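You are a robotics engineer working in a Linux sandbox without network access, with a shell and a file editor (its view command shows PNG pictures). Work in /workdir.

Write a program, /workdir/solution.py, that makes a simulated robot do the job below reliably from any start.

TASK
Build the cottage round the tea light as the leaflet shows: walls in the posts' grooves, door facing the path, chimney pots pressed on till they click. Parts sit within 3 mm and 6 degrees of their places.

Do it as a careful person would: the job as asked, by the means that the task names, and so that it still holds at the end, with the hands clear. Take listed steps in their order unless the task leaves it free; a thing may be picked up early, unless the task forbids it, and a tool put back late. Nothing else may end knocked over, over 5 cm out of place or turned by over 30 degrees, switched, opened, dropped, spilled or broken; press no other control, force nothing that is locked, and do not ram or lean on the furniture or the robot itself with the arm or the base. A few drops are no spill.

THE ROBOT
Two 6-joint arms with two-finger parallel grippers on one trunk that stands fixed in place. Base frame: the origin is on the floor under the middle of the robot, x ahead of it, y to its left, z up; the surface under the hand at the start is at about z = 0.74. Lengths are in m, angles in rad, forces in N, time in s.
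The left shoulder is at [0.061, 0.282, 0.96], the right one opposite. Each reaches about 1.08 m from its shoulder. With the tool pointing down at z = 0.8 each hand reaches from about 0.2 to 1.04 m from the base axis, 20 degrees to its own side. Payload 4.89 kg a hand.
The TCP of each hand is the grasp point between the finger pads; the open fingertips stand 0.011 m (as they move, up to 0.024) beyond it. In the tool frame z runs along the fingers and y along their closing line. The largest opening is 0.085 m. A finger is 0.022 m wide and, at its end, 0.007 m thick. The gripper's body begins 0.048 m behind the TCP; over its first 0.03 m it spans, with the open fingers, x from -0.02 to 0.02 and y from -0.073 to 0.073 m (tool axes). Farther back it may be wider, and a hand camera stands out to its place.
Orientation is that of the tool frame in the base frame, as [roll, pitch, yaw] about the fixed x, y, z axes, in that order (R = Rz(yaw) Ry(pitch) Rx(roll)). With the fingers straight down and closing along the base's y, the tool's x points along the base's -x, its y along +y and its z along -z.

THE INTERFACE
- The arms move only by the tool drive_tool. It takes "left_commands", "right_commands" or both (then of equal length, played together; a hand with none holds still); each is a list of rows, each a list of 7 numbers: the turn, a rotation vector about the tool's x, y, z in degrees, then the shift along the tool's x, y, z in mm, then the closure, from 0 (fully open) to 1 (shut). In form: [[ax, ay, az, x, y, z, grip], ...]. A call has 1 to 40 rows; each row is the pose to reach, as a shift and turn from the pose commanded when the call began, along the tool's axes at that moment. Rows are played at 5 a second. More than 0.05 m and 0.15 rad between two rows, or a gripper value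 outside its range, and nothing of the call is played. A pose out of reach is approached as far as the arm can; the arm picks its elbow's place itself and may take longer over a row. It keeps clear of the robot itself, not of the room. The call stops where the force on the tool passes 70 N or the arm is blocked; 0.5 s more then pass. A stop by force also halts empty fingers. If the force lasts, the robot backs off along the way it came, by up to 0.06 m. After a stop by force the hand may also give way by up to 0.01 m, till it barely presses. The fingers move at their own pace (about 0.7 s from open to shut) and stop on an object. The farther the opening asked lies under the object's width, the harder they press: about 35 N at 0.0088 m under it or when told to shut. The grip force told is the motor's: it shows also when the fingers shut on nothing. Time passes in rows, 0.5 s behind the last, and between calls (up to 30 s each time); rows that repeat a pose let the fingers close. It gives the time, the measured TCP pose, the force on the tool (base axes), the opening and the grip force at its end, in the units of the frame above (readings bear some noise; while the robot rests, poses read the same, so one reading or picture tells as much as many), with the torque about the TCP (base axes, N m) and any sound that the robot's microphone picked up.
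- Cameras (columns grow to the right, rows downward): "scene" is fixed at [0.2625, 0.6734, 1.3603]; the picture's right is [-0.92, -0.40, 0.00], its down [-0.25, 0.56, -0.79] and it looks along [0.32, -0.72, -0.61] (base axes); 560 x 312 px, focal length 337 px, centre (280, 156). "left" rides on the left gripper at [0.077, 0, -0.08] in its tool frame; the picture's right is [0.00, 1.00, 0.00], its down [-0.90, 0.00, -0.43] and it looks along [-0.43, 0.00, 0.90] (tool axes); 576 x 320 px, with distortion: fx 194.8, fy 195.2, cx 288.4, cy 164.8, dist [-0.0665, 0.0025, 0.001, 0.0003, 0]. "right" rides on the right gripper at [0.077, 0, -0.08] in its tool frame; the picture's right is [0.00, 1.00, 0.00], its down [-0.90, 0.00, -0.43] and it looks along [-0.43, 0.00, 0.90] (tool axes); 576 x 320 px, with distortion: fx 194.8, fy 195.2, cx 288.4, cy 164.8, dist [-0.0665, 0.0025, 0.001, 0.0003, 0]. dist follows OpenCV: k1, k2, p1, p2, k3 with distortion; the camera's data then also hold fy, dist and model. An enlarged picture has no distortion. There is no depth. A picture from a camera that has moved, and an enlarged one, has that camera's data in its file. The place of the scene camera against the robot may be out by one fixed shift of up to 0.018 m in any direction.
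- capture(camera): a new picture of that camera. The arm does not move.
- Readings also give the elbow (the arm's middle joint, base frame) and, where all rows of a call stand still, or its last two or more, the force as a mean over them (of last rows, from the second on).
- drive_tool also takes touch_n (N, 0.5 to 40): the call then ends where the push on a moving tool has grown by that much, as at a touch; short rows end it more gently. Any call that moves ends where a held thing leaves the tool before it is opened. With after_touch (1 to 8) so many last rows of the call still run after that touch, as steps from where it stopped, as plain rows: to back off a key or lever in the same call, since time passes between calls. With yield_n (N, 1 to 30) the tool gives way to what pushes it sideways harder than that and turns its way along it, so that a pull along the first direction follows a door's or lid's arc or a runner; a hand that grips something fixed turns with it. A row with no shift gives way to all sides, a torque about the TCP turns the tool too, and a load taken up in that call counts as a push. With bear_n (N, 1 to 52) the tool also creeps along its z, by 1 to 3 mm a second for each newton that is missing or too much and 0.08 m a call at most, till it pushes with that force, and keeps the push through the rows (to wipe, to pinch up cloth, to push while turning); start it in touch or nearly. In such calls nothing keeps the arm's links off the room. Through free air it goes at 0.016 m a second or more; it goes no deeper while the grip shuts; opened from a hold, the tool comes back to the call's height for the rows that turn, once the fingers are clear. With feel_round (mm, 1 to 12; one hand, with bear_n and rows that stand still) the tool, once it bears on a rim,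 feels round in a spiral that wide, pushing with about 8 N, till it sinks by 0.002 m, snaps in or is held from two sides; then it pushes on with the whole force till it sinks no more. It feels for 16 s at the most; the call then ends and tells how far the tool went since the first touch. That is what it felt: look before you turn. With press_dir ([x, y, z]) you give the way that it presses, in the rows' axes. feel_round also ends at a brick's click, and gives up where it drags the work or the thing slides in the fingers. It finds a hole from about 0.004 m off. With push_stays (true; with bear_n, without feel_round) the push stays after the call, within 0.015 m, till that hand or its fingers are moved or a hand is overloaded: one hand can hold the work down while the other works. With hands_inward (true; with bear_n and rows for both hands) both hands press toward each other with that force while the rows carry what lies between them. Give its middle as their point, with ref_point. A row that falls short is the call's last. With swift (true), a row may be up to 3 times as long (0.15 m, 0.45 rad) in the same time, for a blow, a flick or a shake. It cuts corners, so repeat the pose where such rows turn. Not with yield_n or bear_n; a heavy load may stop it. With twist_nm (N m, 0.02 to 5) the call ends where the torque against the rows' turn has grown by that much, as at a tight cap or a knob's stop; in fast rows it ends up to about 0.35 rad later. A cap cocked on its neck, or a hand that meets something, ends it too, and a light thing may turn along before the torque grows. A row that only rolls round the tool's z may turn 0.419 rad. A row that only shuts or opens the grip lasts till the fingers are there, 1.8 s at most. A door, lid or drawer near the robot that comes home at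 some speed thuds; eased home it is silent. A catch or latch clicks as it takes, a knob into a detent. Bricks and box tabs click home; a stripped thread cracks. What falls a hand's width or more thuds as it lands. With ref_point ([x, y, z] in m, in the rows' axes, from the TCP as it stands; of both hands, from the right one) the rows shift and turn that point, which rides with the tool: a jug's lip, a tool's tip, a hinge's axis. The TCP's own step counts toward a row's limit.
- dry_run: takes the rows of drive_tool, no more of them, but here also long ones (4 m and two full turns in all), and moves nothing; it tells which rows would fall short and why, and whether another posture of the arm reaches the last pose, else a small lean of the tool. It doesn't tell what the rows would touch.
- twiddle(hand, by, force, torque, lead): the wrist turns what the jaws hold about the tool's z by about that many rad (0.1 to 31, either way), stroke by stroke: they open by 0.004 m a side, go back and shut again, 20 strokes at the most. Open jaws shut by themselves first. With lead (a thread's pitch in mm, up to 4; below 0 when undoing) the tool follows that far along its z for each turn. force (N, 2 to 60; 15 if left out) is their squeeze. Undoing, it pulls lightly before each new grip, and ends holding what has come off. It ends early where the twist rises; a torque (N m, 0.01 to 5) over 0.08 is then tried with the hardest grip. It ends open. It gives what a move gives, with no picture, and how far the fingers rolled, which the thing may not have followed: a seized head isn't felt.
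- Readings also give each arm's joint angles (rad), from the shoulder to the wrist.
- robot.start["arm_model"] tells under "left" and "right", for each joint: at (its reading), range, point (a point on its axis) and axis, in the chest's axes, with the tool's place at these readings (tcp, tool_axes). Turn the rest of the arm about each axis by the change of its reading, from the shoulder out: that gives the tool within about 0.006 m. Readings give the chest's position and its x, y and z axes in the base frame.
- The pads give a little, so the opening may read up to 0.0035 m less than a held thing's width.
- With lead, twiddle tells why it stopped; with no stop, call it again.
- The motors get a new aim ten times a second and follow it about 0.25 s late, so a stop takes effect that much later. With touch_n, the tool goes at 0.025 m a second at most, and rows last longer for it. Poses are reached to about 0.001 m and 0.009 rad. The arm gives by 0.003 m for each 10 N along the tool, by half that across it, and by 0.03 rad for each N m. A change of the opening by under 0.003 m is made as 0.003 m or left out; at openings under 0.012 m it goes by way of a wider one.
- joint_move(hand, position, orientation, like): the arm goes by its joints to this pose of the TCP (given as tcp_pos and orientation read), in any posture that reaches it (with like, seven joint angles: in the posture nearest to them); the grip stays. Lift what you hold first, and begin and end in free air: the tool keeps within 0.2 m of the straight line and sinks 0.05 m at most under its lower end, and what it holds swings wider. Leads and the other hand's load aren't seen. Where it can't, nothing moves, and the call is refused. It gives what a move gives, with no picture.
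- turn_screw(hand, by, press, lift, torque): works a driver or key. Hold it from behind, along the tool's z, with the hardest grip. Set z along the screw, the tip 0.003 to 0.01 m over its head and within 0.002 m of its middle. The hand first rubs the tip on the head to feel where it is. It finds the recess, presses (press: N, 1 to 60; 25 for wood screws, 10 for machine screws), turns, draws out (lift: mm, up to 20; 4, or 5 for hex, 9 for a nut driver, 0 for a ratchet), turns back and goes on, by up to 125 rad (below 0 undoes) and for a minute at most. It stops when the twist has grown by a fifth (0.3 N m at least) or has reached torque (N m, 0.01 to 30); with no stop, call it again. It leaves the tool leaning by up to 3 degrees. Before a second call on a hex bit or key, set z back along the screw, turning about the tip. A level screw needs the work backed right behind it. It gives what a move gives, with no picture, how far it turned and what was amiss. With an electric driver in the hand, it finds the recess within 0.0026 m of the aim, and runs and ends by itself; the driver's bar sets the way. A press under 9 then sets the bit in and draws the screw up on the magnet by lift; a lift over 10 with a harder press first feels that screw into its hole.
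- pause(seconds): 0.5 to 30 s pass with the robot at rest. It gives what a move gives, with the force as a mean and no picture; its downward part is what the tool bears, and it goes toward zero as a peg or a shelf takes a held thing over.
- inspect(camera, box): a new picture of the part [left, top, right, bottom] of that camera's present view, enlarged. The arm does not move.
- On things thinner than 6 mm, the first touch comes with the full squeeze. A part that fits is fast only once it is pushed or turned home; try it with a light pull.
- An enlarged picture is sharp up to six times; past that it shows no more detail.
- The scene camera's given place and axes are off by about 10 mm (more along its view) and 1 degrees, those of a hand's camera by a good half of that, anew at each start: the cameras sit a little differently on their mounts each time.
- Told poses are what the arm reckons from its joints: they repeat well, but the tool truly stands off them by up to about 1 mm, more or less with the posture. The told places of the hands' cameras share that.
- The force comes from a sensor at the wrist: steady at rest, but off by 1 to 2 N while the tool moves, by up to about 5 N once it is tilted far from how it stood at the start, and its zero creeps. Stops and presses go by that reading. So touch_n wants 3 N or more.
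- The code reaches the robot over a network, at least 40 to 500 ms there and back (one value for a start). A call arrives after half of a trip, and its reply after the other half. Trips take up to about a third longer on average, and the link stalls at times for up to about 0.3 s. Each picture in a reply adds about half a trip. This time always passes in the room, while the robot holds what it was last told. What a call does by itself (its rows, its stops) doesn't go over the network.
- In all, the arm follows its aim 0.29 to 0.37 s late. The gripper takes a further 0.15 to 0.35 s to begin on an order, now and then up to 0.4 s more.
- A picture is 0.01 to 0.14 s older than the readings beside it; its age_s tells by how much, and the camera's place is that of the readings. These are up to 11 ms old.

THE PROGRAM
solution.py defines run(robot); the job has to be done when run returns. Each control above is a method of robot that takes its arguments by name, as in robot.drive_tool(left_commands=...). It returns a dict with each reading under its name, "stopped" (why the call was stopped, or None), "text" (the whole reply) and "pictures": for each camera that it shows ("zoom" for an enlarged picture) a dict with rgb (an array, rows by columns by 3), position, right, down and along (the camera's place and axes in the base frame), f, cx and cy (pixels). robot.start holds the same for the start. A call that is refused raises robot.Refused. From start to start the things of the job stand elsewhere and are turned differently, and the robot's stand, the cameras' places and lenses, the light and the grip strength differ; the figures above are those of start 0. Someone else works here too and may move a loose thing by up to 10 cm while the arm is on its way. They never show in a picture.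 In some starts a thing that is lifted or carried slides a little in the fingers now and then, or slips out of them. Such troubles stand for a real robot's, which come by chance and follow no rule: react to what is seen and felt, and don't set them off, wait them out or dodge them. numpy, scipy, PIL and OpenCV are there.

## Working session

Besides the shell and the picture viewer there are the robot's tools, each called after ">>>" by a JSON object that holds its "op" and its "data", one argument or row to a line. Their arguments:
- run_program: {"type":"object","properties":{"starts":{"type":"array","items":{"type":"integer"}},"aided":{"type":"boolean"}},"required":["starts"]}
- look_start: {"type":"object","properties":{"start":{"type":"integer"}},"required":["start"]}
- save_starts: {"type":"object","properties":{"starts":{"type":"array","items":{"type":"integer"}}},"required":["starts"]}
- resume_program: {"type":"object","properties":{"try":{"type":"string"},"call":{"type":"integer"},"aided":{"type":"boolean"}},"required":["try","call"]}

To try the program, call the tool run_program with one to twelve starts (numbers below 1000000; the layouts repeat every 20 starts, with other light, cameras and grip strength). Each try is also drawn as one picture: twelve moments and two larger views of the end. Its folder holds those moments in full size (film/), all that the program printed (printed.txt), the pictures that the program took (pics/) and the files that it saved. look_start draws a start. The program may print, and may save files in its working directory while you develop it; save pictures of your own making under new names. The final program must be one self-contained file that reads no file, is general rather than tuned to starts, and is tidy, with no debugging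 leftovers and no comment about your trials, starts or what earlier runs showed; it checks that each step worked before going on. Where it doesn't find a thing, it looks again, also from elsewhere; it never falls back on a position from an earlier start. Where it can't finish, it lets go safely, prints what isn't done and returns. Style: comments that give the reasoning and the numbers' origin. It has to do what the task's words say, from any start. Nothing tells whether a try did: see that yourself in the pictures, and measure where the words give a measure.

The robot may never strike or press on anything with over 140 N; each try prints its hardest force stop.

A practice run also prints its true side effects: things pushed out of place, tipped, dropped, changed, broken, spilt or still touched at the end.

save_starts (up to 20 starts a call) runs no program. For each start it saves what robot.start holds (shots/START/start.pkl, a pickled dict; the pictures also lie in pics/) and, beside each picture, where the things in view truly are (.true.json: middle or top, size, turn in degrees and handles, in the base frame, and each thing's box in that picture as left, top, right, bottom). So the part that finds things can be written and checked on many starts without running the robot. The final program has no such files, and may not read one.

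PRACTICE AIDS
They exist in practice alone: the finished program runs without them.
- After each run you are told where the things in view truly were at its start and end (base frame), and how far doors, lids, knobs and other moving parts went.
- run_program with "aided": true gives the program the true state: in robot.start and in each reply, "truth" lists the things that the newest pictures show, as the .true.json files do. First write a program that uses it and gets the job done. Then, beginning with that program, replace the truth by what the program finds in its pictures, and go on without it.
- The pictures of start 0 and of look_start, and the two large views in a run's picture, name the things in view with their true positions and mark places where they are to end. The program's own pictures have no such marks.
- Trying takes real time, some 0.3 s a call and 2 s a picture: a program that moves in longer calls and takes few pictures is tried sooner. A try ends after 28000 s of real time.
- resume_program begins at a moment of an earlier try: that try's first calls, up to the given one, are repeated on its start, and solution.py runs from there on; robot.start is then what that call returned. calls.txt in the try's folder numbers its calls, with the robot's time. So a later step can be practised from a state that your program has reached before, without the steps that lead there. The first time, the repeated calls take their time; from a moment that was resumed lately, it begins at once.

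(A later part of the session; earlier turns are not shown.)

```bash
cd /workdir && cat src/d_arm.py src/e_parts.py
```

```text
# ---------------------------------------------------------------- an arm

DOWN = pose(np.diag([-1.0, 1.0, -1.0]))  # fingers down, the camera on the robot's side
WIDEST = 0.085
LINK_RADIUS = 0.072  # takes in the wrist's housings and the forearm
ROW, TURN_ROW = 0.04, 7.5  # m and degrees a row in free air; the robot allows 0.05 and 8.6


def lifted(t, height):
    return shift(z=height) @ t


def blend(a, b, extra_turn, step, turn_step):
    """Poses from a (left out) to b: lean and yaw change evenly, the yaw by extra_turn more."""
    leans = [vector_of(rot_onto(-UP, t[:3, 2])) for t in (a, b)]
    yaws = [heading(pose(rot_of(-lean)) @ t @ DOWN) for lean, t in zip(leans, (a, b))]
    swing = wrapped(yaws[1] - yaws[0]) + extra_turn
    turning = abs(swing) + np.degrees(np.linalg.norm(leans[1] - leans[0]))
    count = max(1, int(np.ceil(max(np.linalg.norm(b[:3, 3] - a[:3, 3]) / step, turning / turn_step))))
    return [pose(rot_of(leans[0] + k * (leans[1] - leans[0])), a[:3, 3] + k * (b[:3, 3] - a[:3, 3]))
            @ turn("z", yaws[0] + k * swing) @ DOWN for k in np.arange(1, count + 1) / count]


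class Arm:
    """One arm with its hand and camera. All poses that it takes and gives are in the work frame.

    Each arm errs in its own way, so each has its own idea of where that frame lies.
    """

    def __init__(self, robot, side):
        self.robot, self.side = robot, side
        self.sign = 1 if side == "left" else -1
        self.frame = np.eye(4)  # takes the robot's base frame to the work frame
        self.clicks = 0  # how many it has heard
        self.read(robot.start)
        self.commanded = self.reckoned
        self.closure = 0.0
        self.lens = robot.start["pictures"][side]
        self.told_mount = self.mount = inverse(self.reckoned) @ camera_pose(self.lens)
        self.grey = np.ones(3)
        self.held = None  # (part, its pose in the tool frame)
        self.twin = None  # the other arm

        model = robot.start["arm_model"][side]
        point, axis = np.array(model["point"]), np.array(model["axis"])
        chest = pose(np.transpose(robot.start["chest axes"]), robot.start["chest position"])
        self.shoulder = chest @ pose(at=point[0])
        self.upper = np.linalg.norm(np.cross(point[3] - point[1], axis[1]))
        self.fore = np.linalg.norm(np.cross(point[4] - point[3], axis[1]))
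        self.inward = (point[5] - point[0]) @ axis[1]
        self.knuckle = abs((point[6] - point[5]) @ axis[5])
        self.length = abs((model["tcp"] - point[5]) @ axis[6])

    def read(self, reply):
        self.reply = reply
        rot = Rotation.from_euler("xyz", reply[self.side + "_orientation"]).as_matrix()
        self.reckoned = pose(rot, reply[self.side + "_tcp_pos"])
        self.gap = reply[self.side + "_finger_gap"]
        self.clicks += "snap" in str(reply.get("heard"))

    @property
    def tool(self):
        return self.frame @ self.reckoned

    @property
    def aim(self):
        return self.frame @ self.commanded

    @property
    def load(self):
        return self.held and (self.held[0].kind.shape, self.held[1])

    @property
    def force(self):
        return self.frame[:3, :3] @ self.reply[self.side + "_wrist_force"]

    def posture(self, t):
        """(elbow's bend, wrist's roll, points along the arm) for the tool at t; None out of reach.

        The limits keep some way off the stretched elbow, the roll's stops at 175 degrees and the
        wrist's dead point, where the tool lies along the elbow's axis.
        """
        shoulder = self.frame @ self.shoulder
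        x, y, z, tcp = (inverse(shoulder) @ t)[:3].T
        wrist = tcp - self.length * z
        radius = max(np.hypot(wrist[0], wrist[1]), 0.2)
        azimuth = np.arctan2(wrist[1], wrist[0]) - np.arcsin(self.inward / radius)
        out = np.array([np.cos(azimuth), np.sin(azimuth), 0.0])
        across = np.array([-out[1], out[0], 0.0])
        onward = unit((z @ out) * UP - z[2] * out)
        knuckle = wrist - self.knuckle * onward
        far, high = knuckle @ out, knuckle[2]
        cosine = (far ** 2 + high ** 2 - self.upper ** 2 - self.fore ** 2) / (2 * self.upper * self.fore)
        bend = np.arccos(np.clip(cosine, -1, 1))
        roll = np.degrees(np.arctan2(y @ onward, -x @ onward))
        if not 0.22 < bend < 2.7 or abs(roll) > 168 or abs(z @ across) > 0.9 or radius < 0.25:
            return None
        rise = np.arctan2(high, far) + np.arctan2(self.fore * np.sin(bend), self.upper + self.fore * cosine)
        elbow = self.upper * (np.cos(rise) * out + np.sin(rise) * UP)
        outer = knuckle - self.inward * across
        points = [wrist, (wrist + knuckle) / 2, knuckle, (knuckle + outer) / 2]
        return bend, roll, carry(shoulder, np.vstack([points, np.linspace(outer, elbow, 7)]))

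    def within_reach(self, t, pivot):
        """t, leant towards the shoulder about pivot as far as it takes to reach it with ease."""
        axis = unit(np.cross(pivot - (self.frame @ self.shoulder)[:3, 3], UP))
        for lean in range(0, 46, 5):
            leant = nudged(t, np.r_[0, 0, 0, axis * np.radians(lean)], pivot)
            posture = self.posture(leant)
            if posture and posture[0] > 0.45:
                return leant
        return None

    def drive(self, path, whole=False, **options):
        """Plays the poses as rows; returns why the robot stopped, or None.

        The motors' aim moves in steps of 1 mm along the tool's axes. With whole, the rows are
        rounded to them, so that a straight push does not start with a stray step sideways.
        """
        while len(path):
            back, rows = inverse(self.aim), []
            for t in path[:40]:
                step = back @ t
                swing, travel = np.degrees(vector_of(step)), step[:3, 3] / MM
                if rows and np.linalg.norm(swing) > 150:
                    break
                rows.append(np.r_[swing, travel.round() if whole else travel, self.closure])
            try:
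                reply = self.robot.drive_tool(**{self.side + "_commands": np.array(rows).tolist()}, **options)
            except self.robot.Refused as refusal:
                raise Trouble(f"a move was refused: {refusal}") from refusal
            self.read(reply)
            stopped = reply["stopped"] or ("out of reach" if "out of reach" in reply["text"] else None)
            last = pose(rot_of(np.radians(rows[-1][:3])), rows[-1][3:6] * MM)
            self.commanded = self.reckoned if stopped else self.commanded @ last
            # Fingers that get as far as they were told have nothing between them.
            empty = self.gap < WIDEST * (1 - self.closure) + 1.5 * MM
            if self.held and (empty or "left the tool" in str(stopped)):
                (part, grip), self.held = self.held, None
                part.last = (self.tool @ grip)[:3, 3]
                raise Gone(f"the {part.kind.name} slipped out of the fingers")
            if stopped:
                return stopped
            path = path[len(rows):]
        return None

    def correct(self, target):
        """A short move after which the tool reads target, given how far it is off its aim now."""
        goal = self.aim @ inverse(self.tool) @ target
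        self.drive(blend(self.aim, goal, 0, ROW / 4, TURN_ROW / 2) + [goal])

    def stand_in(self, t, gap, held=None, twin=None):
        """A copy of the arm to plan with, whose hand is at t."""
        double = copy.copy(self)
        double.commanded = double.reckoned = inverse(self.frame) @ t
        double.gap, double.held, double.twin = gap, held, twin
        return double

    def slide(self, travel, step, **options):
        """Moves straight by the vector travel, in rows of that length."""
        count = max(1, round(np.linalg.norm(travel) / step))
        return self.drive([pose(at=travel * k / count) @ self.aim for k in range(1, count + 1)],
                          whole=True, **options)

    def set_gap(self, gap):
        self.closure = float(np.clip(1 - gap / WIDEST, 0, 1))
        self.drive([self.aim])

    def settle(self, target, point):
        """Brings the point, given in the tool frame, as near as can be to where target has it.

        The aim moves in steps of 1 mm and 0.5 degrees, but the readings are ten times finer. A
        step of tilt swings a far point by part of a millimetre, and so serves as a vernier.
        """
        for _ in range(5):
            miss = inverse(self.tool) @ target
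            wanted, level = np.degrees(vector_of(miss)), self.tool[:2, :3]
            best = []
            for about_x, about_y, along_z in itertools.product((0, -1, 1), repeat=3):
                swing = (np.round(wanted * 2) + (about_x, about_y, 0)) / 2
                rot = rot_of(np.radians(swing))
                needed = (carry(miss, point) - rot @ point) / MM
                options = np.round(needed) + [(i, 0, along_z) for i in (0, -1, 1)]
                for travel in options:
                    cost = (np.sum((level @ (travel - needed)) ** 2) + 0.02 * np.sum((travel - needed) ** 2)
                            + 0.15 * np.sum((swing - wanted) ** 2))
                    moves = swing.any() or travel.any()
                    best.append((cost + 0.03 * moves, moves, pose(rot, travel * MM)))
            _, moves, step = min(best, key=lambda option: option[0])
            if not moves:
                break
            stopped = self.drive(blend(self.aim, self.aim @ step, 0, 0.01, 3) + [self.aim @ step])
            if stopped:
                return stopped
        return None

    def look(self, points, margin=8 * MM):
        """An enlarged picture that takes in the points, with a margin round them."""
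        lens = self.lens
        seen = carry(inverse(self.tool @ self.mount), np.atleast_2d(points))
        flat = seen[:, :2] / np.maximum(seen[:, 2:], 0.02)
        rim = margin / np.median(seen[:, 2])
        corners = np.clip([flat.min(0) - rim, flat.max(0) + rim], -1.8, 1.8)
        corners *= 1 + lens.get("dist", [0])[0] * (corners ** 2).sum(1, keepdims=True) * 0.8
        corners = corners * lens["f"] + (lens["cx"], lens["cy"])
        full = np.array(lens["rgb"].shape[1::-1])
        size = full * np.clip(((corners[1] - corners[0]) / full).max(), 1 / 6, 1)
        low = np.clip(corners.mean(0) - size / 2, 0, full - size)
        reply = self.robot.inspect(camera=self.side, box=[int(round(v)) for v in (*low, *(low + size))])
        return View(reply["pictures"]["zoom"], self, self.gap, [(hand_shape(self.twin.gap), self.twin.tool)])


# ---------------------------------------------------------------- kinds of parts

PALE = (10, 100, 0.07)


class Paint:
    """A colour (least and greatest hue, least strength) and the solids of a part that have it."""

    def __init__(self, colour, solids):
        self.colour, self.solids = colour, solids
        shape = Shape(solids)
        self.middle, self.radius = shape.middle, shape.radius
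        self.spokes = shape.corners[ConvexHull(shape.corners).vertices] - shape.middle
        self.inner = np.vstack([s.middle + k * (s.corners - s.middle) for s in solids for k in (0.5, 0.8)])

    def mask(self, view, hidden):
        """The pixels of that colour. Full light bleaches pale paint; it then outshines the board."""
        hue, strength = view.colour
        mask = (self.colour[0] < hue) & (hue < self.colour[1]) & (strength > self.colour[2])
        if self.colour is PALE:
            red = view.smooth[..., 0]
            board = np.median(np.r_[red[~hidden & (strength < PALE[2])], 255])
            mask |= red > min(1.17 * board, max(board + 6, 250))
        return mask


class Kind:
    """What is known of a kind of part.

    paints: what tells it in a picture, the plainest first.
    spins: turns about its z that leave it the same; twins: turns that leave much the same outline.
    ups: its directions that can point up when it rests on level ground.
    holds: the ways to grip it. entry: how deep it slides into its place (mm).
    """

    def __init__(self, name, shape, paints, spins, twins, ups, holds, entry):
        self.name, self.shape, self.paints, self.spins, self.twins = name, shape, paints, spins, twins
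        self.ups, self.holds, self.entry = np.array(ups, float), holds, entry * MM
        self.paint, self.round = paints[0], len(spins) > 4


# Pitches of the hand about the closing line. At 14, 27 and 45 degrees a vertical push runs
# evenly over the motors' 1 mm steps.
PITCHES = [0, 180] + [s * a for a in (14, 26.5, 37, 45, 53, 63.5, 76, 90, 116.5, 135) for s in (1, -1)]


def grips(high, yaws, width, bites, fee=0.0):
    """Holds round a point on the part's axis, as (tool's pose in the part's frame, width, fee).

    bites tell how far the fingertips reach past that point; the deepest is the best.
    """
    return [(shift(z=high * MM) @ turn("z", yaw) @ turn("y", pitch) @ DOWN
             @ shift(z=bite * MM - finger_tip(width * MM)), width * MM, fee + 0.2 * (bites[0] - bite))
            for yaw, pitch, bite in itertools.product(yaws, PITCHES, bites)]


def edge_grips(x, high, across, width, steepest):
    """Holds for a wall that has fallen: from either face, with the pads on two opposite edges.

    On flat ground the pads' lowest corner can reach just past the middle of its thickness; where
    one edge is propped up, it stops just short of that.
    """
    holds, depths = [], ((6, 1.7), (0.6, 3.3), (-0.6, 8))
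    for face, yaw, pitch, (depth, fee) in itertools.product((90, -90), (0, 180), PITCHES, depths):
        if abs(pitch) <= steepest:
            hand = turn("y", pitch) @ DOWN
            corner = lowest_point(hand, width * MM)
            holds.append((shift(x * MM, 0, high * MM) @ turn("x", face) @ turn("z", yaw + across)
                          @ pose(at=-corner - UP * depth * MM) @ hand, width * MM, fee + abs(x) / 20))
    return holds


def wall_kind(name, shape, length):
    holds = grips(64, (0, 180), 4, (12, 8))
    for high, steepest in ((67, 65), (WALL_HIGH / 2, 65), (12, 15)):
        holds += edge_grips(0, high, 90, length, steepest)
    for x, steepest in ((0, 65), (length / 2 - 14, 15), (14 - length / 2, 15)):
        holds += edge_grips(x, WALL_HIGH / 2, 0, WALL_HIGH, steepest)
    return Kind(name, shape, [Paint(PALE, shape.solids)], [0, 180], [turn("y", a) for a in (90, 180, 270)],
                [(0, 1, 0), (0, -1, 0), UP], holds, POST_HIGH)


ALL_ROUND, SQUARE = range(0, 360, 15), range(0, 360, 90)
OVER = turn("x", 180)
# The tea light's white is the table's, so it is told by its flame, unless it has rolled onto that.
TEA_LIGHT = Kind("tea light", LIGHT, [Paint((57, 100, 0.4), LIGHT.solids[1:]), Paint(PALE, LIGHT.solids[:1])],
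                 ALL_ROUND, [OVER], [UP, (1, 0, 0), (0.719, 0, -0.695)],
                 grips(14, [0], 37, (5.5, 3.5, 1.5, -0.5, -2.5)) + grips(7, [0], 37, (5, 2, -1), 2.5), 6)
CORNER_POST = Kind("post", POST, [Paint((30, 64, 0.3), POST.solids[:4])], [0],
                   [flip @ turn("z", a) for flip in (np.eye(4), OVER) for a in SQUARE],
                   [(1, 0, 0), (0, 1, 0), (-1, 0, 0), (0, -1, 0), UP],
                   grips(63, SQUARE, 18, (14, 10, 6, 3, 0, -4.5)) + grips(40, SQUARE, 18, (7, 3, 0, -4.5))
                   + grips(20, SQUARE, 18, (7, 3, -4.5), 2.5), 11)
WALLS = PLAIN_WALL, WINDOW_WALL, DOOR_WALL = (
    wall_kind("plain wall", PLAIN, 82), wall_kind("window wall", WINDOW, 66), wall_kind("door wall", DOOR, 82))
COTTAGE_ROOF = Kind("roof", ROOF, [Paint((5, 33, 0.55), ROOF.solids[1:3])], [0, 180], [turn("z", 90)], [UP],
                    grips(51, (0, 180), 14, (7, 5, 3, 0)), 6)
CHIMNEY_POT = Kind("chimney pot", POT, [Paint((25, 56, 0.33), POT.solids)], ALL_ROUND, [OVER],
                   [UP, (1, 0, 0), -UP], grips(11, [0], 18, (8, 6, 4, 2, 0))
                   + grips(17, [0], 18, (4, 2, 0), 2.5) + grips(5, [0], 18, (4, 2), 2.5), 11)
FIR_TREE = Kind("fir tree", TREE, [Paint((125, 170, 0.4), TREE.solids[2:])], ALL_ROUND, [OVER],
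                [UP, (0.956, 0, -0.292)], grips(15, [0], 28, (9, 6, 3, 0))
                + grips(10, [0], 28, (5, 2), 2.5) + grips(20, [0], 28, (5, 2), 2.5), 10)


class Part:
    """One part of the kit. Its pose is None while it is lost or in a hand."""

    def __init__(self, kind, t=None):
        self.kind, self.pose = kind, t
        self.was = None  # the pose that it last stood in
        self.last = None  # the point where it was last known to be
        self.seat = None  # the pose that it was last on its way to
        self.tried, self.shoves = [], []  # the grasps and the directions of push used on it
        self.seated = False

    @property
    def middle(self):
        return carry(self.pose, self.kind.shape.middle)

    def lose(self):
        if self.pose is not None:
            self.was, self.last, self.pose = self.pose, self.middle, None


# ---------------------------------------------------------------- telling a part's pose from pictures

def tilt(t):
    return angle_between(t[:3, 2], UP)


def ground(point):
    """Height of the base, board or table under a point."""
    x, y = np.abs(point[:2]) / MM
    return MM * (0 if x < 92 and y < 72 else BOARD_Z if x < 155 and y < 380 else TABLE_Z)


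def covered(view, paint, known):
    """The pixels of known things. The path and the table are as pale as pale paint."""
    hidden = view.outline([thing for thing in known if thing[0] is not PLATE], 1.5 * MM) | view.hands()
    if paint.colour is PALE:
        hidden |= view.outline([(PATH, HERE)]) | ~view.outline([(BOARD, HERE)])
    return hidden


def patches(view, paint, known, point):
    """(patches of a paint that no known thing explains, the pixels that those things hide).

    The patches must be of a size that such a part can have near point.
    """
    hidden, size = covered(view, paint, known), paint.radius * view.scale(point)
    mask = paint.mask(view, hidden)
    if paint.colour is PALE:
        # The board's own bright stretches are wider than the part, and have no plank lines.
        even = ndimage.gaussian_gradient_magnitude(np.log(view.smooth[..., 0] + 10), 1) < 0.015
        for stretch in blobs(even, 2.8 * size ** 2):
            mask &= ~ndimage.binary_dilation(stretch, iterations=2)
    mask &= ~hidden
    if size > 15:
        mask = ndimage.binary_opening(mask, iterations=1 + (size > 60))
    # A part that lies across a known thing shows on both sides of it.
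    joined = mask | hidden & (ndimage.distance_transform_edt(~mask) < 0.35 * size)
    found = [ndimage.binary_fill_holes(m & mask) for m in blobs(joined, 4)]
    found = [m for m in found if m.sum() >= max(4, 0.12 * size ** 2)
             and np.ptp(np.argwhere(m), axis=0).max() < 3.2 * size + 2]
    return sorted(found, key=np.sum, reverse=True), hidden


def meeting_point(views, pixels):
    """The point nearest to the sight lines through the pixels."""
    across = [np.eye(3) - np.outer(*[v.ray(p)] * 2) for v, p in zip(views, pixels)]
    return np.linalg.solve(sum(across), sum(a @ v.camera[:3, 3] for a, v in zip(across, views)))


@functools.cache
def orientations(is_round):
    """Rotations some 12 degrees apart; a round part needs none about its own axis."""
    k = np.arange(300)
    z = 1 - k / 149.5
    axes = np.c_[np.sqrt(1 - z * z) * np.cos(2.39996 * k), np.sqrt(1 - z * z) * np.sin(2.39996 * k), z]
    return np.array([rot_onto(UP, axis) @ turn("z", a)[:3, :3] for axis in axes
                     for a in ([0] if is_round else range(0, 180, 12))])


def outline_poses(kind, paint, views, masks, hiddens):
    """The poses, well apart, whose outlines match the masks best; the first is an upright one.

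    Outlines are compared by how far they reach in twelve directions. A part may reach past its
    mask where something hides it.
    """
    middle = meeting_point(views, [centroid(m) for m in masks])
    rots = orientations(kind.round)
    spokes = np.einsum("nij,pj->npi", rots, paint.spokes)
    middles = np.tile(middle, (len(rots), 1))
    rose = np.array([[np.cos(a), np.sin(a)] for a in np.arange(12) * np.pi / 6])
    borders = []
    for mask, hidden in zip(masks, hiddens):
        pixels = np.argwhere(mask)[:, ::-1]
        u, v = pixels[(pixels @ rose.T).argmax(0)].T
        cut = ndimage.binary_dilation(hidden, iterations=3, border_value=1)[v, u]
        borders.append(((pixels @ rose.T).max(0), cut))
    for _ in range(3):
        normal, pull, cost = 1e-3 * np.eye(3), np.zeros_like(middles), np.zeros(len(rots))
        for view, (border, cut) in zip(views, borders):
            short = (border - (view.project(spokes + middles[:, None]) @ rose.T).max(1)) / view.scale(middle)
            short = np.where(cut & (short < 0), 0.2 * short, short)
            ways = rose @ view.camera[:3, :2].T
            normal, pull, cost = normal + ways.T @ ways, pull + short @ ways, cost + np.abs(short).mean(1)
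        middles += pull @ np.linalg.inv(normal)
    order = np.argsort(cost)
    picked = [next(i for i in order if rots[i, 2, 2] > 0.9999)]
    for i in order:
        if len(picked) < 5 and all(np.trace(rots[i].T @ rots[j]) < 2.9 for j in picked):  # 18 degrees
            picked.append(i)
    return [pose(rots[i], middles[i] - rots[i] @ paint.middle) for i in picked]


def merit(result):
    """Edges found count for a pose and edges missing count against it."""
    return result.count * (result.support - 0.55)


def levelled(kind, t):
    """A round part that leans or lies, turned about its axis so that its x rises most steeply."""
    if kind.round and 2 < tilt(t) < 178:
        return t @ turn("z", np.degrees(np.arctan2(t[2, 1], t[2, 0])))
    return t


def on_ground(kind, t):
    """The nearest pose in which the part rests on level ground."""
    t = levelled(kind, t)
    up = max(kind.ups @ t[:3, :3].T, key=lambda direction: direction[2])
    t = nudged(t, np.r_[0, 0, 0, vector_of(rot_onto(up, UP))], carry(t, kind.shape.middle))
    return lifted(t, ground(carry(t, kind.shape.middle)) - carry(t, kind.shape.corners)[:, 2].min())


def level_axes(t, shape):
    return pose(at=carry(t, shape.middle))


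def sightings(views, paint, known, point):
    """(view, patch, hidden pixels) for each view that shows a patch of the paint at that point."""
    seen = []
    for view in views:
        found, hidden = patches(view, paint, known, point)
        off = [np.linalg.norm(centroid(m) - view.project(point)) / view.scale(point) for m in found]
        if min(off, default=1) < paint.radius + 35 * MM:
            seen.append((view, found[np.argmin(off)], hidden))
    return seen


def painted(kind, views, t, known):
    """Whether the pictures have a part's colour where its paint would show at t.

    Edges alone can deceive: an empty holder has much the same ones as the part that fits it.
    """
    for paint in kind.paints:
        points, hits = carry(t, paint.inner), []
        bare = [(Shape([solid]), t) for solid in kind.shape.solids if solid not in paint.solids]
        for view in views:
            shown = view.inside(view.project(points), 1)
            for shape, at in known + bare + view.blockers():
                back = inverse(at)
                shown &= ~shape.hides(carry(back, points), carry(back, view.camera[:3, 3]), 0.0)
            u, v = np.rint(view.project(points[shown])).astype(int).T
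            hits += list(paint.mask(view, covered(view, paint, known))[v, u])
        if len(hits) > 0.2 * len(points) * len(views):
            note("painted", kind.name, np.mean(hits))
            return np.mean(hits) > 0.3  # half of a pot can be the dark of its bore
    return True


def read_pose(kind, views, point, known, guesses=()):
    """Fits of a part of that kind near point, the best first, from guesses and from its outlines."""
    guesses = list(guesses)
    for paint in kind.paints:
        seen = sightings(views, paint, known, point)
        if len(seen) > 1:
            guesses += outline_poses(kind, paint, *zip(*seen))
            break
    if not guesses:
        return []
    about_paint = pose(at=kind.paint.middle)
    slack = 1.0 + 0.03 * kind.paint.radius / MM

    def polished(t):
        return fit_pose(views, kind.shape, t, [0.7, 0.7, 0.7, 2, 2, 0 if kind.round else 2], known, give=0.4)

    def refined(t):
        return polished(fit_pose(views, kind.shape, t, [slack] * 3 + [8, 8, 0 if kind.round else 8], known,
                                 axes=t @ about_paint).pose)

    def grounded(t):
        """Resting on the ground leaves three unknowns of six, so the search can be a wider one."""
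        t = on_ground(kind, t)
        return polished(fit_pose(views, kind.shape, t, [2 * slack, 2 * slack, 0.3, 0, 0, 8], known,
                                 axes=level_axes(t, kind.shape)).pose)

    fits = [way(t) for t in guesses for way in (refined, grounded)]
    best = max(fits, key=merit).pose
    fits += [refined(best @ about_paint @ twin @ inverse(about_paint)) for twin in kind.twins]
    return sorted(fits + [refined(best), grounded(best)], key=merit, reverse=True)


def settled(kind, views, result, known):
    """The fit made to rest exactly on the ground, if that suits the pictures as well."""
    t = on_ground(kind, result.pose)
    other = fit_pose(views, kind.shape, t, [1, 1, 0.5, 0, 0, 2], known, level_axes(t, kind.shape), give=0.4)
    return other if other.support > result.support - 0.06 else result
```

```bash
cd /workdir && cat src/f_room.py src/g_search.py
```

```text
# ---------------------------------------------------------------- the room: what is where, and ways through it

LOW = [(PLATE, HERE), (HOLDERS, HERE)]
FIXED = LOW + [(LEAFLET, HERE), (NEIGHBOURS, HERE)]
HOUSE = np.array([HOUSE_X, 0, POST_HIGH]) * MM
HEADROOM = 0.085  # over the tallest loose part, wherever it may have got to
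MARGIN = 7 * MM  # least room round a hand that travels; twice that where there is a choice


def movable(things):
    """Those of the things that a touch would shift."""
    return [thing for thing in things if thing[0] not in (PLATE, HOLDERS)]


def view_pose(arm, point, yaw, lean, distance, pitch=None):
    """The tool pose from which the camera sees point from so far, looking along yaw.

    The sight line leans by lean from the vertical. The fingers fill the picture from 34 degrees
    off the tool's axis, so for a flatter sight line the tool is pitched too.
    """
    pitch = min(0, 30 - lean) if pitch is None else pitch
    t = turn("z", yaw) @ turn("y", pitch) @ DOWN
    eye = point + distance * (turn("z", yaw) @ turn("y", -lean))[:3, 2]
    return arm.within_reach(pose(t[:3, :3], eye - t[:3, :3] @ arm.mount[:3, 3]), point)


def vantage(arm):
    """Where an idle arm waits: clear of the other, with a slanting view of the cottage."""
    return view_pose(arm, HOUSE, -55 * arm.sign, 55, 0.43)


class Room:
    """The parts, the fixed things and both arms; moves the arms without touching any of them."""

    def __init__(self, robot):
        self.robot = robot
        self.left, self.right = self.arms = Arm(robot, "left"), Arm(robot, "right")
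        self.left.twin, self.right.twin = self.right, self.left
        self.parts = []

    @property
    def clicks(self):
        return self.left.clicks + self.right.clicks

    def things(self, *but):
        """Everything above the table that is known, as (shape, pose)."""
        return FIXED + [(part.kind.shape, part.pose) for part in self.parts
                        if part.pose is not None and part not in but]

    def nearest_arm(self, point):
        return min(self.arms, key=lambda arm: np.linalg.norm((arm.frame @ arm.shoulder)[:3, 3] - point))

    def leeway(self, arm, t, gap, things, enough, load=None, rival=None, table=True):
        """The least room, up to enough, round the arm with its hand at t; -1 if out of reach.

        load is the (shape, pose in the tool frame) that it carries, rival the other hand's pose.
        """
        def body(of, at):
            posture = of.posture(at)
            hand = carry(at, [(0, 0, -0.03), (0, 0, -0.1), (0, 0, -0.17), (0.05, 0, -0.1)])
            return posture and (posture[2], np.vstack([posture[2], hand]))

        mine, theirs = body(arm, t), body(arm.twin, arm.twin.tool if rival is None else rival)
        if not mine:
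            return -1.0
        if theirs:
            enough = min(enough, np.linalg.norm(mine[1][:, None] - theirs[1], axis=2).min() - 2.2 * LINK_RADIUS)
        things = [(TABLE, HERE)] * table + things
        for shape, at in things:
            links = carry(inverse(at), mine[0])
            if np.linalg.norm(links - shape.middle, axis=1).min() < shape.radius + LINK_RADIUS + enough:
                enough = min(enough, *(solid.distance(links).min() - LINK_RADIUS for solid in shape.solids))
        if load:
            enough = load[0].clearance(t @ load[1], things, enough)
        return hand_shape(gap).clearance(t, things, enough)

    def in_open(self, arm, t, margin, things, rival=None):
        """Whether the hand at t has that margin all round. An empty one also keeps high up."""
        if not arm.held and carry(t, hand_shape(arm.gap, True).corners)[:, 2].min() < HEADROOM:
            return False
        return self.leeway(arm, t, arm.gap, things, margin, arm.load, rival) >= margin

    def route(self, arm, goal, margin, things):
        """The rows of the shortest way to goal that keeps the margin; None if there is none.

        Both ends may lie in tight places, which are left and entered straight from above or from
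        the shoulder's side. In between the way leads over stops in the open. A leg is checked
        only once it lies on the shortest way.
        """
        stops, needs = [arm.aim, goal], {}
        if not arm.posture(goal):
            return None

        def clear(t, needed):
            return self.leeway(arm, t, arm.gap, things, needed, arm.load) >= needed

        for end, t in enumerate(stops[:2]):
            tight = min(self.leeway(arm, t, arm.gap, things, margin, arm.load) - 1 * MM, 5 * MM)
            if end and tight < -4 * MM:
                return None
            back = unit(((arm.frame @ arm.shoulder)[:3, 3] - t[:3, 3]) * (1, 1, 0))
            for height in (0.015, 0.03, 0.05, 0.075, 0.1, 0.135, 0.18, 0.24):
                up = lifted(t, height)
                rungs = [up, pose(at=back * height) @ up]
                if not arm.posture(up):
                    rungs.append(arm.within_reach(up, up[:3, 3]))
                for rung in rungs:
                    if rung is not None and self.in_open(arm, rung, margin, things):
                        needs[end, len(stops)] = needs[len(stops), end] = tight
                        stops.append(rung)
        stops.append(vantage(arm))
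        opens = [i for i, t in enumerate(stops) if self.in_open(arm, t, margin, things)]
        needs.update({leg: margin for leg in itertools.permutations(opens, 2) if leg not in needs})

        lengths = np.zeros((len(stops), len(stops)))
        for i, j in needs:
            step = inverse(stops[i]) @ stops[j]
            lengths[i, j] = (0.03 + np.linalg.norm(step[:3, 3])
                             + 0.08 * np.arccos(np.clip((np.trace(step) - 2) / 2, -1, 1)))

        @functools.cache
        def rows(i, j):
            a, b = stops[i], stops[j]
            for extra_turn in (0, 360 * np.sign(wrapped(heading(a @ DOWN) - heading(b @ DOWN)))):
                if all(clear(t, needs[i, j]) for t in blend(a, b, extra_turn, 0.012, 5)):
                    # The arm follows a third of a second late, so a corner's row is repeated.
                    return blend(a, b, extra_turn, ROW, TURN_ROW) + [b]
            return None

        while True:
            before = dijkstra(lengths, indices=0, return_predecessors=True)[1]
            if before[1] < 0:
                return None
            way = [1]
            while way[0]:
                way.insert(0, before[way[0]])
            blocked = next((leg for leg in zip(way, way[1:]) if rows(*leg) is None), None)
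            if blocked is None:
                return [t for leg in zip(way, way[1:]) for t in rows(*leg)]
            lengths[blocked] = 0

    def travel(self, arm, goal):
        """Takes the hand to goal, once the other one is out of the way."""
        self.rest(arm.twin)
        self.go(arm, goal)

    def go(self, arm, goal):
        things = self.things()
        path = goal is not None and (self.route(arm, goal, 2 * MARGIN, things)
                                     or self.route(arm, goal, MARGIN, things))
        if not path:
            raise Trouble(f"no clear way for the {arm.side} hand")
        stopped = arm.drive(path)
        if stopped:
            raise Trouble(f"the {arm.side} hand was stopped: {stopped}")

    def waiting(self, arm):
        return np.allclose(arm.aim, vantage(arm), atol=0.01)

    def rest(self, arm):
        if not self.waiting(arm):
            self.go(arm, vantage(arm))
            if arm.closure > 0 and not arm.held:
                arm.set_gap(WIDEST)  # else the fingers stand in the camera's way

    def observe(self, arm, points, lean, distance, earlier=(), but=(), margin=8 * MM):
        """A picture of the points from the handiest free side, well apart from earlier views."""
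        points = np.atleast_2d(points)
        middle, things = points.mean(0), self.things(*but)
        options = []
        for yaw, farther in itertools.product(range(-180, 180, 30), (0, 0.05, 0.12)):
            t = view_pose(arm, middle, yaw, lean, distance + farther)
            if t is None:
                continue
            eye = carry(t, arm.mount[:3, 3])
            alike = [angle_between(eye - middle, view.camera[:3, 3] - middle) for view in earlier]
            hidden = np.zeros(len(points), bool)
            for shape, at in things:
                hidden |= shape.hides(carry(inverse(at), points), carry(inverse(at), eye), -1 * MM)
            cost = (np.linalg.norm(vector_of(inverse(arm.aim) @ t)) + abs(arm.posture(t)[1]) / 150
                    + 12 * hidden.mean() + 20 * farther + sum(max(0, 50 - a) / 5 for a in alike))
            options.append((cost, t))
        for _, t in sorted(options, key=lambda option: option[0]):
            if self.in_open(arm, t, 3 * MARGIN, self.things(), vantage(arm.twin)):
                self.travel(arm, t)
                return arm.look(points, margin)
        raise Trouble(f"the {arm.side} camera finds no place to look from")


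# ---------------------------------------------------------------- finding the base and the parts

SURE = 0.6  # share of a part's edges that a true fit finds; false ones stay under a half


def find_base(room):
    """Looks for the base from above, then has each arm take its own measure of it."""
    table_z = 0.74  # given; the pictures then correct it
    arm, base = room.right, None

    def overhead(arm, x, y):
        high = lifted(arm.aim, max(0.0, table_z + 0.38 - arm.aim[2, 3]))
        goal = shift(x, y, table_z + 0.38) @ DOWN
        arm.drive(blend(arm.aim, high, 0, ROW, TURN_ROW) + blend(high, goal, 0, ROW, TURN_ROW) + [goal])

    overhead(room.left, 0.45, 0.45)
    for x, y in ((0.62, -0.12), (0.5, -0.05), (0.72, -0.1), (0.55, -0.35), (0.6, 0.12)):
        overhead(arm, x, y)
        base = spot_base(arm.look([(x, y, table_z)], margin=1.0), table_z)
        if base is not None:
            break
    else:
        raise Trouble("the cottage's base is nowhere to be seen")
    room.left.frame = room.right.frame = inverse(base)

    # Four views with the hand turned and pitched differently pin down the camera's mount.
    whole = BASE.corners
    for arm in (room.left, room.right):
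        views = []
        for extra in (0, 20, -20):
            for yaw, lean, pitch in ((0, 42, -25), (70 * arm.sign, 15, 0), (0, 15, 20), (-80 * arm.sign, 15, 0)):
                room.travel(arm, view_pose(arm, np.zeros(3), yaw + extra, lean, 0.26, pitch))
                views.append(arm.look(whole, 25 * MM))
            try:
                calibrate(views)
                break
            except Trouble as trouble:
                if extra < 0:
                    raise trouble
                views = []
        if arm is room.left:
            room.right.frame = room.left.frame
            find_walls(room, arm)
    find_posts(room, room.right)


def corners_of(shape, poses):
    return np.vstack([carry(t, shape.corners) for t in poses])


def find_posts(room, arm):
    """Reads from the grooves in their tops how the posts in the rack are turned."""
    places = [pose(at=np.array(p) * MM) for p in RACK]
    others = [(POST, t) for t in places]
    for pair in (places[:2], places[2:]):
        tops = [carry(t, (0, 0, POST_HIGH * MM)) for t in pair]
        view = room.observe(arm, tops, 8, 0.17, margin=30 * MM)
        for t in pair:
            near = room.things() + [other for other in others if other[1] is not t]
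            fits = [fit_pose([view], POST, t @ turn("z", yaw), [1, 1, 0.5, 0, 0, 2], near)
                    for yaw in (0, 90, 180, 270)]
            best = max(fits, key=merit)
            note("post", best.pose, [round(merit(f)) for f in fits], best.support)
            room.parts.append(Part(CORNER_POST, best.pose if best.support > SURE else None))


def find_walls(room, arm):
    """Tells the walls in the slots apart by their length and by the door's or window's outline."""
    places = [pose(at=np.array(p) * MM) @ turn("z", 90) for p in SLOTS]
    found = []
    for pair in (places[:2], places[2:]):
        points = corners_of(PLAIN, pair)
        room.travel(arm, view_pose(arm, points.mean(0), 0, 32, 0.26))
        view = arm.look(points)
        for t in pair:
            near = FIXED + [(PLAIN, other) for other in places if other is not t]
            fits = {kind: fit_pose([view], kind.shape, t, [3, 0.7, 0.5, 1, 0, 1], near) for kind in WALLS}
            kind = max(WALLS, key=lambda k: merit(fits[k]))
            note("wall", kind.name, fits[kind].pose, [round(merit(f)) for f in fits.values()], fits[kind].support)
            if fits[kind].support > SURE:
                found.append(Part(kind, fits[kind].pose))
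    for kind in (PLAIN_WALL, WINDOW_WALL, WINDOW_WALL, DOOR_WALL):
        part = next((p for p in found if p.kind is kind and p not in room.parts), None)
        room.parts.append(part or Part(kind))


def alike(kind, a, b):
    """Whether two poses of a part are turned much the same, as far as one can tell."""
    flips = [np.eye(4), OVER] if kind in (PLAIN_WALL, WINDOW_WALL) else [np.eye(4)]
    return any(np.linalg.norm(vector_of(inverse(a) @ b @ flip @ turn("z", spin))) < 0.3
               for flip in flips for spin in kind.spins)


def supported(kind, t, known):
    """Whether a part can rest so: it touches something, and is not sunk into the table."""
    table = [(TABLE, HERE)]
    return (kind.shape.clearance(t, table, 0.0) > -2.5 * MM
            and kind.shape.clearance(t, table + known, 3 * MM) < 3 * MM)


def sunk(kind, t, known):
    """Whether a part would lie inside the base or another part. Only an upright one fits into them."""
    return tilt(t) > 15 and kind.shape.clearance(t, movable(known) + [(PLATE, HERE)], 0.0) < -3 * MM


def study(room, arm, part, point, guesses=()):
    """Looks closely at a point from two sides or more; True if the part is there."""
    kind = part.kind
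    reach = kind.shape.radius + 12 * MM
    points = point + 0.5 * kind.paint.radius * np.vstack([np.eye(3)[:2], -np.eye(3)[:2]])
    known, views, guesses = room.things(part), [], list(guesses)
    for left, lean in reversed(list(enumerate((25, 45, 38, 38, 10)))):
        views.append(room.observe(arm, points, lean, 0.19 + 0.7 * reach, views, [part], reach))
        if len(views) == 1:
            continue
        fits = [f for f in read_pose(kind, views, point, known, guesses) if supported(kind, f.pose, known)]
        # Where its ends are hidden, a part fits turned the wrong way as well as the right one.
        fits = [f for f in fits if f.support > SURE and not sunk(kind, f.pose, known)] or fits
        if not fits or fits[0].support < 0.45 or not painted(kind, views, fits[0].pose, known):
            if len(views) > 2 or not any(sightings(views, paint, known, point) for paint in kind.paints):
                return False
            continue
        best = fits[0]
        rivals = [f for f in fits if not alike(kind, f.pose, best.pose)]
        lead = merit(best) - merit(rivals[0]) if rivals else np.inf
        note("study", kind.name, best.pose, best.support, round(merit(best)), lead)
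        # The fewer views are left to take, the less is asked of the fit.
        if best.support > SURE + 0.04 * left and lead > min(4, 0.1 * merit(best)) * left:
            if part.last is not None:
                # A wall that looks the same either way up stands on its foot or has toppled from it.
                best = min((f for f in fits if f not in rivals and merit(f) > 0.7 * merit(best)),
                           key=lambda f: (tilt(f.pose) > 135, np.linalg.norm(f.pose[:3, 3] - part.last) // 0.02))
            part.pose = settled(kind, views, best, known).pose
            return True
        guesses = [best.pose]
    return False


def clues(room, view, part, middle):
    """The points where the part may be, to judge by one picture, each with guesses of its pose."""
    kind, known = part.kind, room.things()
    # In a holder or in its seat the part's paint can't be told from what is round it.
    for t in (part.was, part.seat):
        if t is not None and view.inside(view.project(carry(t, kind.paint.middle)), 20):
            seen = fit_pose([view], kind.shape, t, [2, 2, 1, 2, 2, 0 if kind.round else 3], known)
            if seen.support > SURE - 0.1 and painted(kind, [view], seen.pose, known):
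                yield carry(t, kind.paint.middle), [seen.pose]
    # Only a part that has been handled can have rolled onto its plainest paint.
    for paint in kind.paints[:1] if part.seat is None else kind.paints:
        for patch in patches(view, paint, known, middle)[0][:4]:
            point = view.at_height(centroid(patch), BOARD_Z * MM + min(paint.middle[2], 0.025))
            whole = view.inside(np.argwhere(patch)[:, ::-1], 2).all() or paint.radius > 0.04
            if whole and abs(point[1]) < 0.5 and -0.42 < point[0] < 0.2:
                yield point, []


# Patches of the table that the camera takes in one by one: middle (mm) and the yaw to look along.
STATIONS = [((-150, -270), 0), ((40, -270), 0), ((-150, 230), 0), ((40, 230), 0),
            ((-40, 0), 60), ((-40, 0), -60), ((-40, -330), -60), ((-40, -330), 60),
            ((-40, 300), 60), ((-40, 300), -60), ((-330, -250), 0), ((-330, 250), 0)]
# The cottage hides what lies close to it, so it is also looked at from all sides.
ROUND_HOUSE = [((70, -50), 90), ((70, 50), -90), ((100, -20), 135), ((100, 20), -135), ((-30, 0), 0)]
BOTH_ARMS = 0.17  # this far to either side of the base, each camera can look closely


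def search(room, wanted):
    """Looks over the table till all the wanted parts are found, first where they were last."""
    def placed(stations, lean, swing=0):
        return [(np.array([*xy, BOARD_Z]) * MM, yaw + swing, lean) for xy, yaw in stations]

    stations = placed(STATIONS, 12) + placed(ROUND_HOUSE, 35)
    near = wanted[0].last
    if near is not None:
        near = np.r_[near[:2], ground(near)]
        stations = ([(near, yaw, lean) for yaw, lean in ((0, 12), (75, 12), (-60, 40), (60, 40))]
                    + sorted(stations, key=lambda s: np.linalg.norm(s[0] - near)))
    # Then all once more, at another slant: a gleam or a shadow may have hidden the part.
    for middle, yaw, lean in stations + placed(STATIONS, 35, 30):
        arm = room.nearest_arm(middle)
        if lean > 30 and abs(middle[1]) < BOTH_ARMS:
            arm = arm.twin  # what one camera bleaches, the other may show
        t = view_pose(arm, middle, yaw, lean, 0.38)
        if t is None or not room.in_open(arm, t, 3 * MARGIN, room.things(), vantage(arm.twin)):
            continue
        try:
            room.travel(arm, t)
        except Trouble as trouble:
            print(f"{trouble}; looking elsewhere")
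            continue
        view = arm.look(middle, 0.165)
        for part in wanted:
            for point, guesses in clues(room, view, part, middle) if part.pose is None else ():
                try:
                    closer = arm if lean > 30 and abs(point[1]) < BOTH_ARMS else room.nearest_arm(point)
                    if study(room, closer, part, point, guesses):
                        break
                except Trouble as trouble:
                    print(f"{trouble}; looking elsewhere")
        if all(part.pose is not None for part in wanted):
            return True
    return False
```

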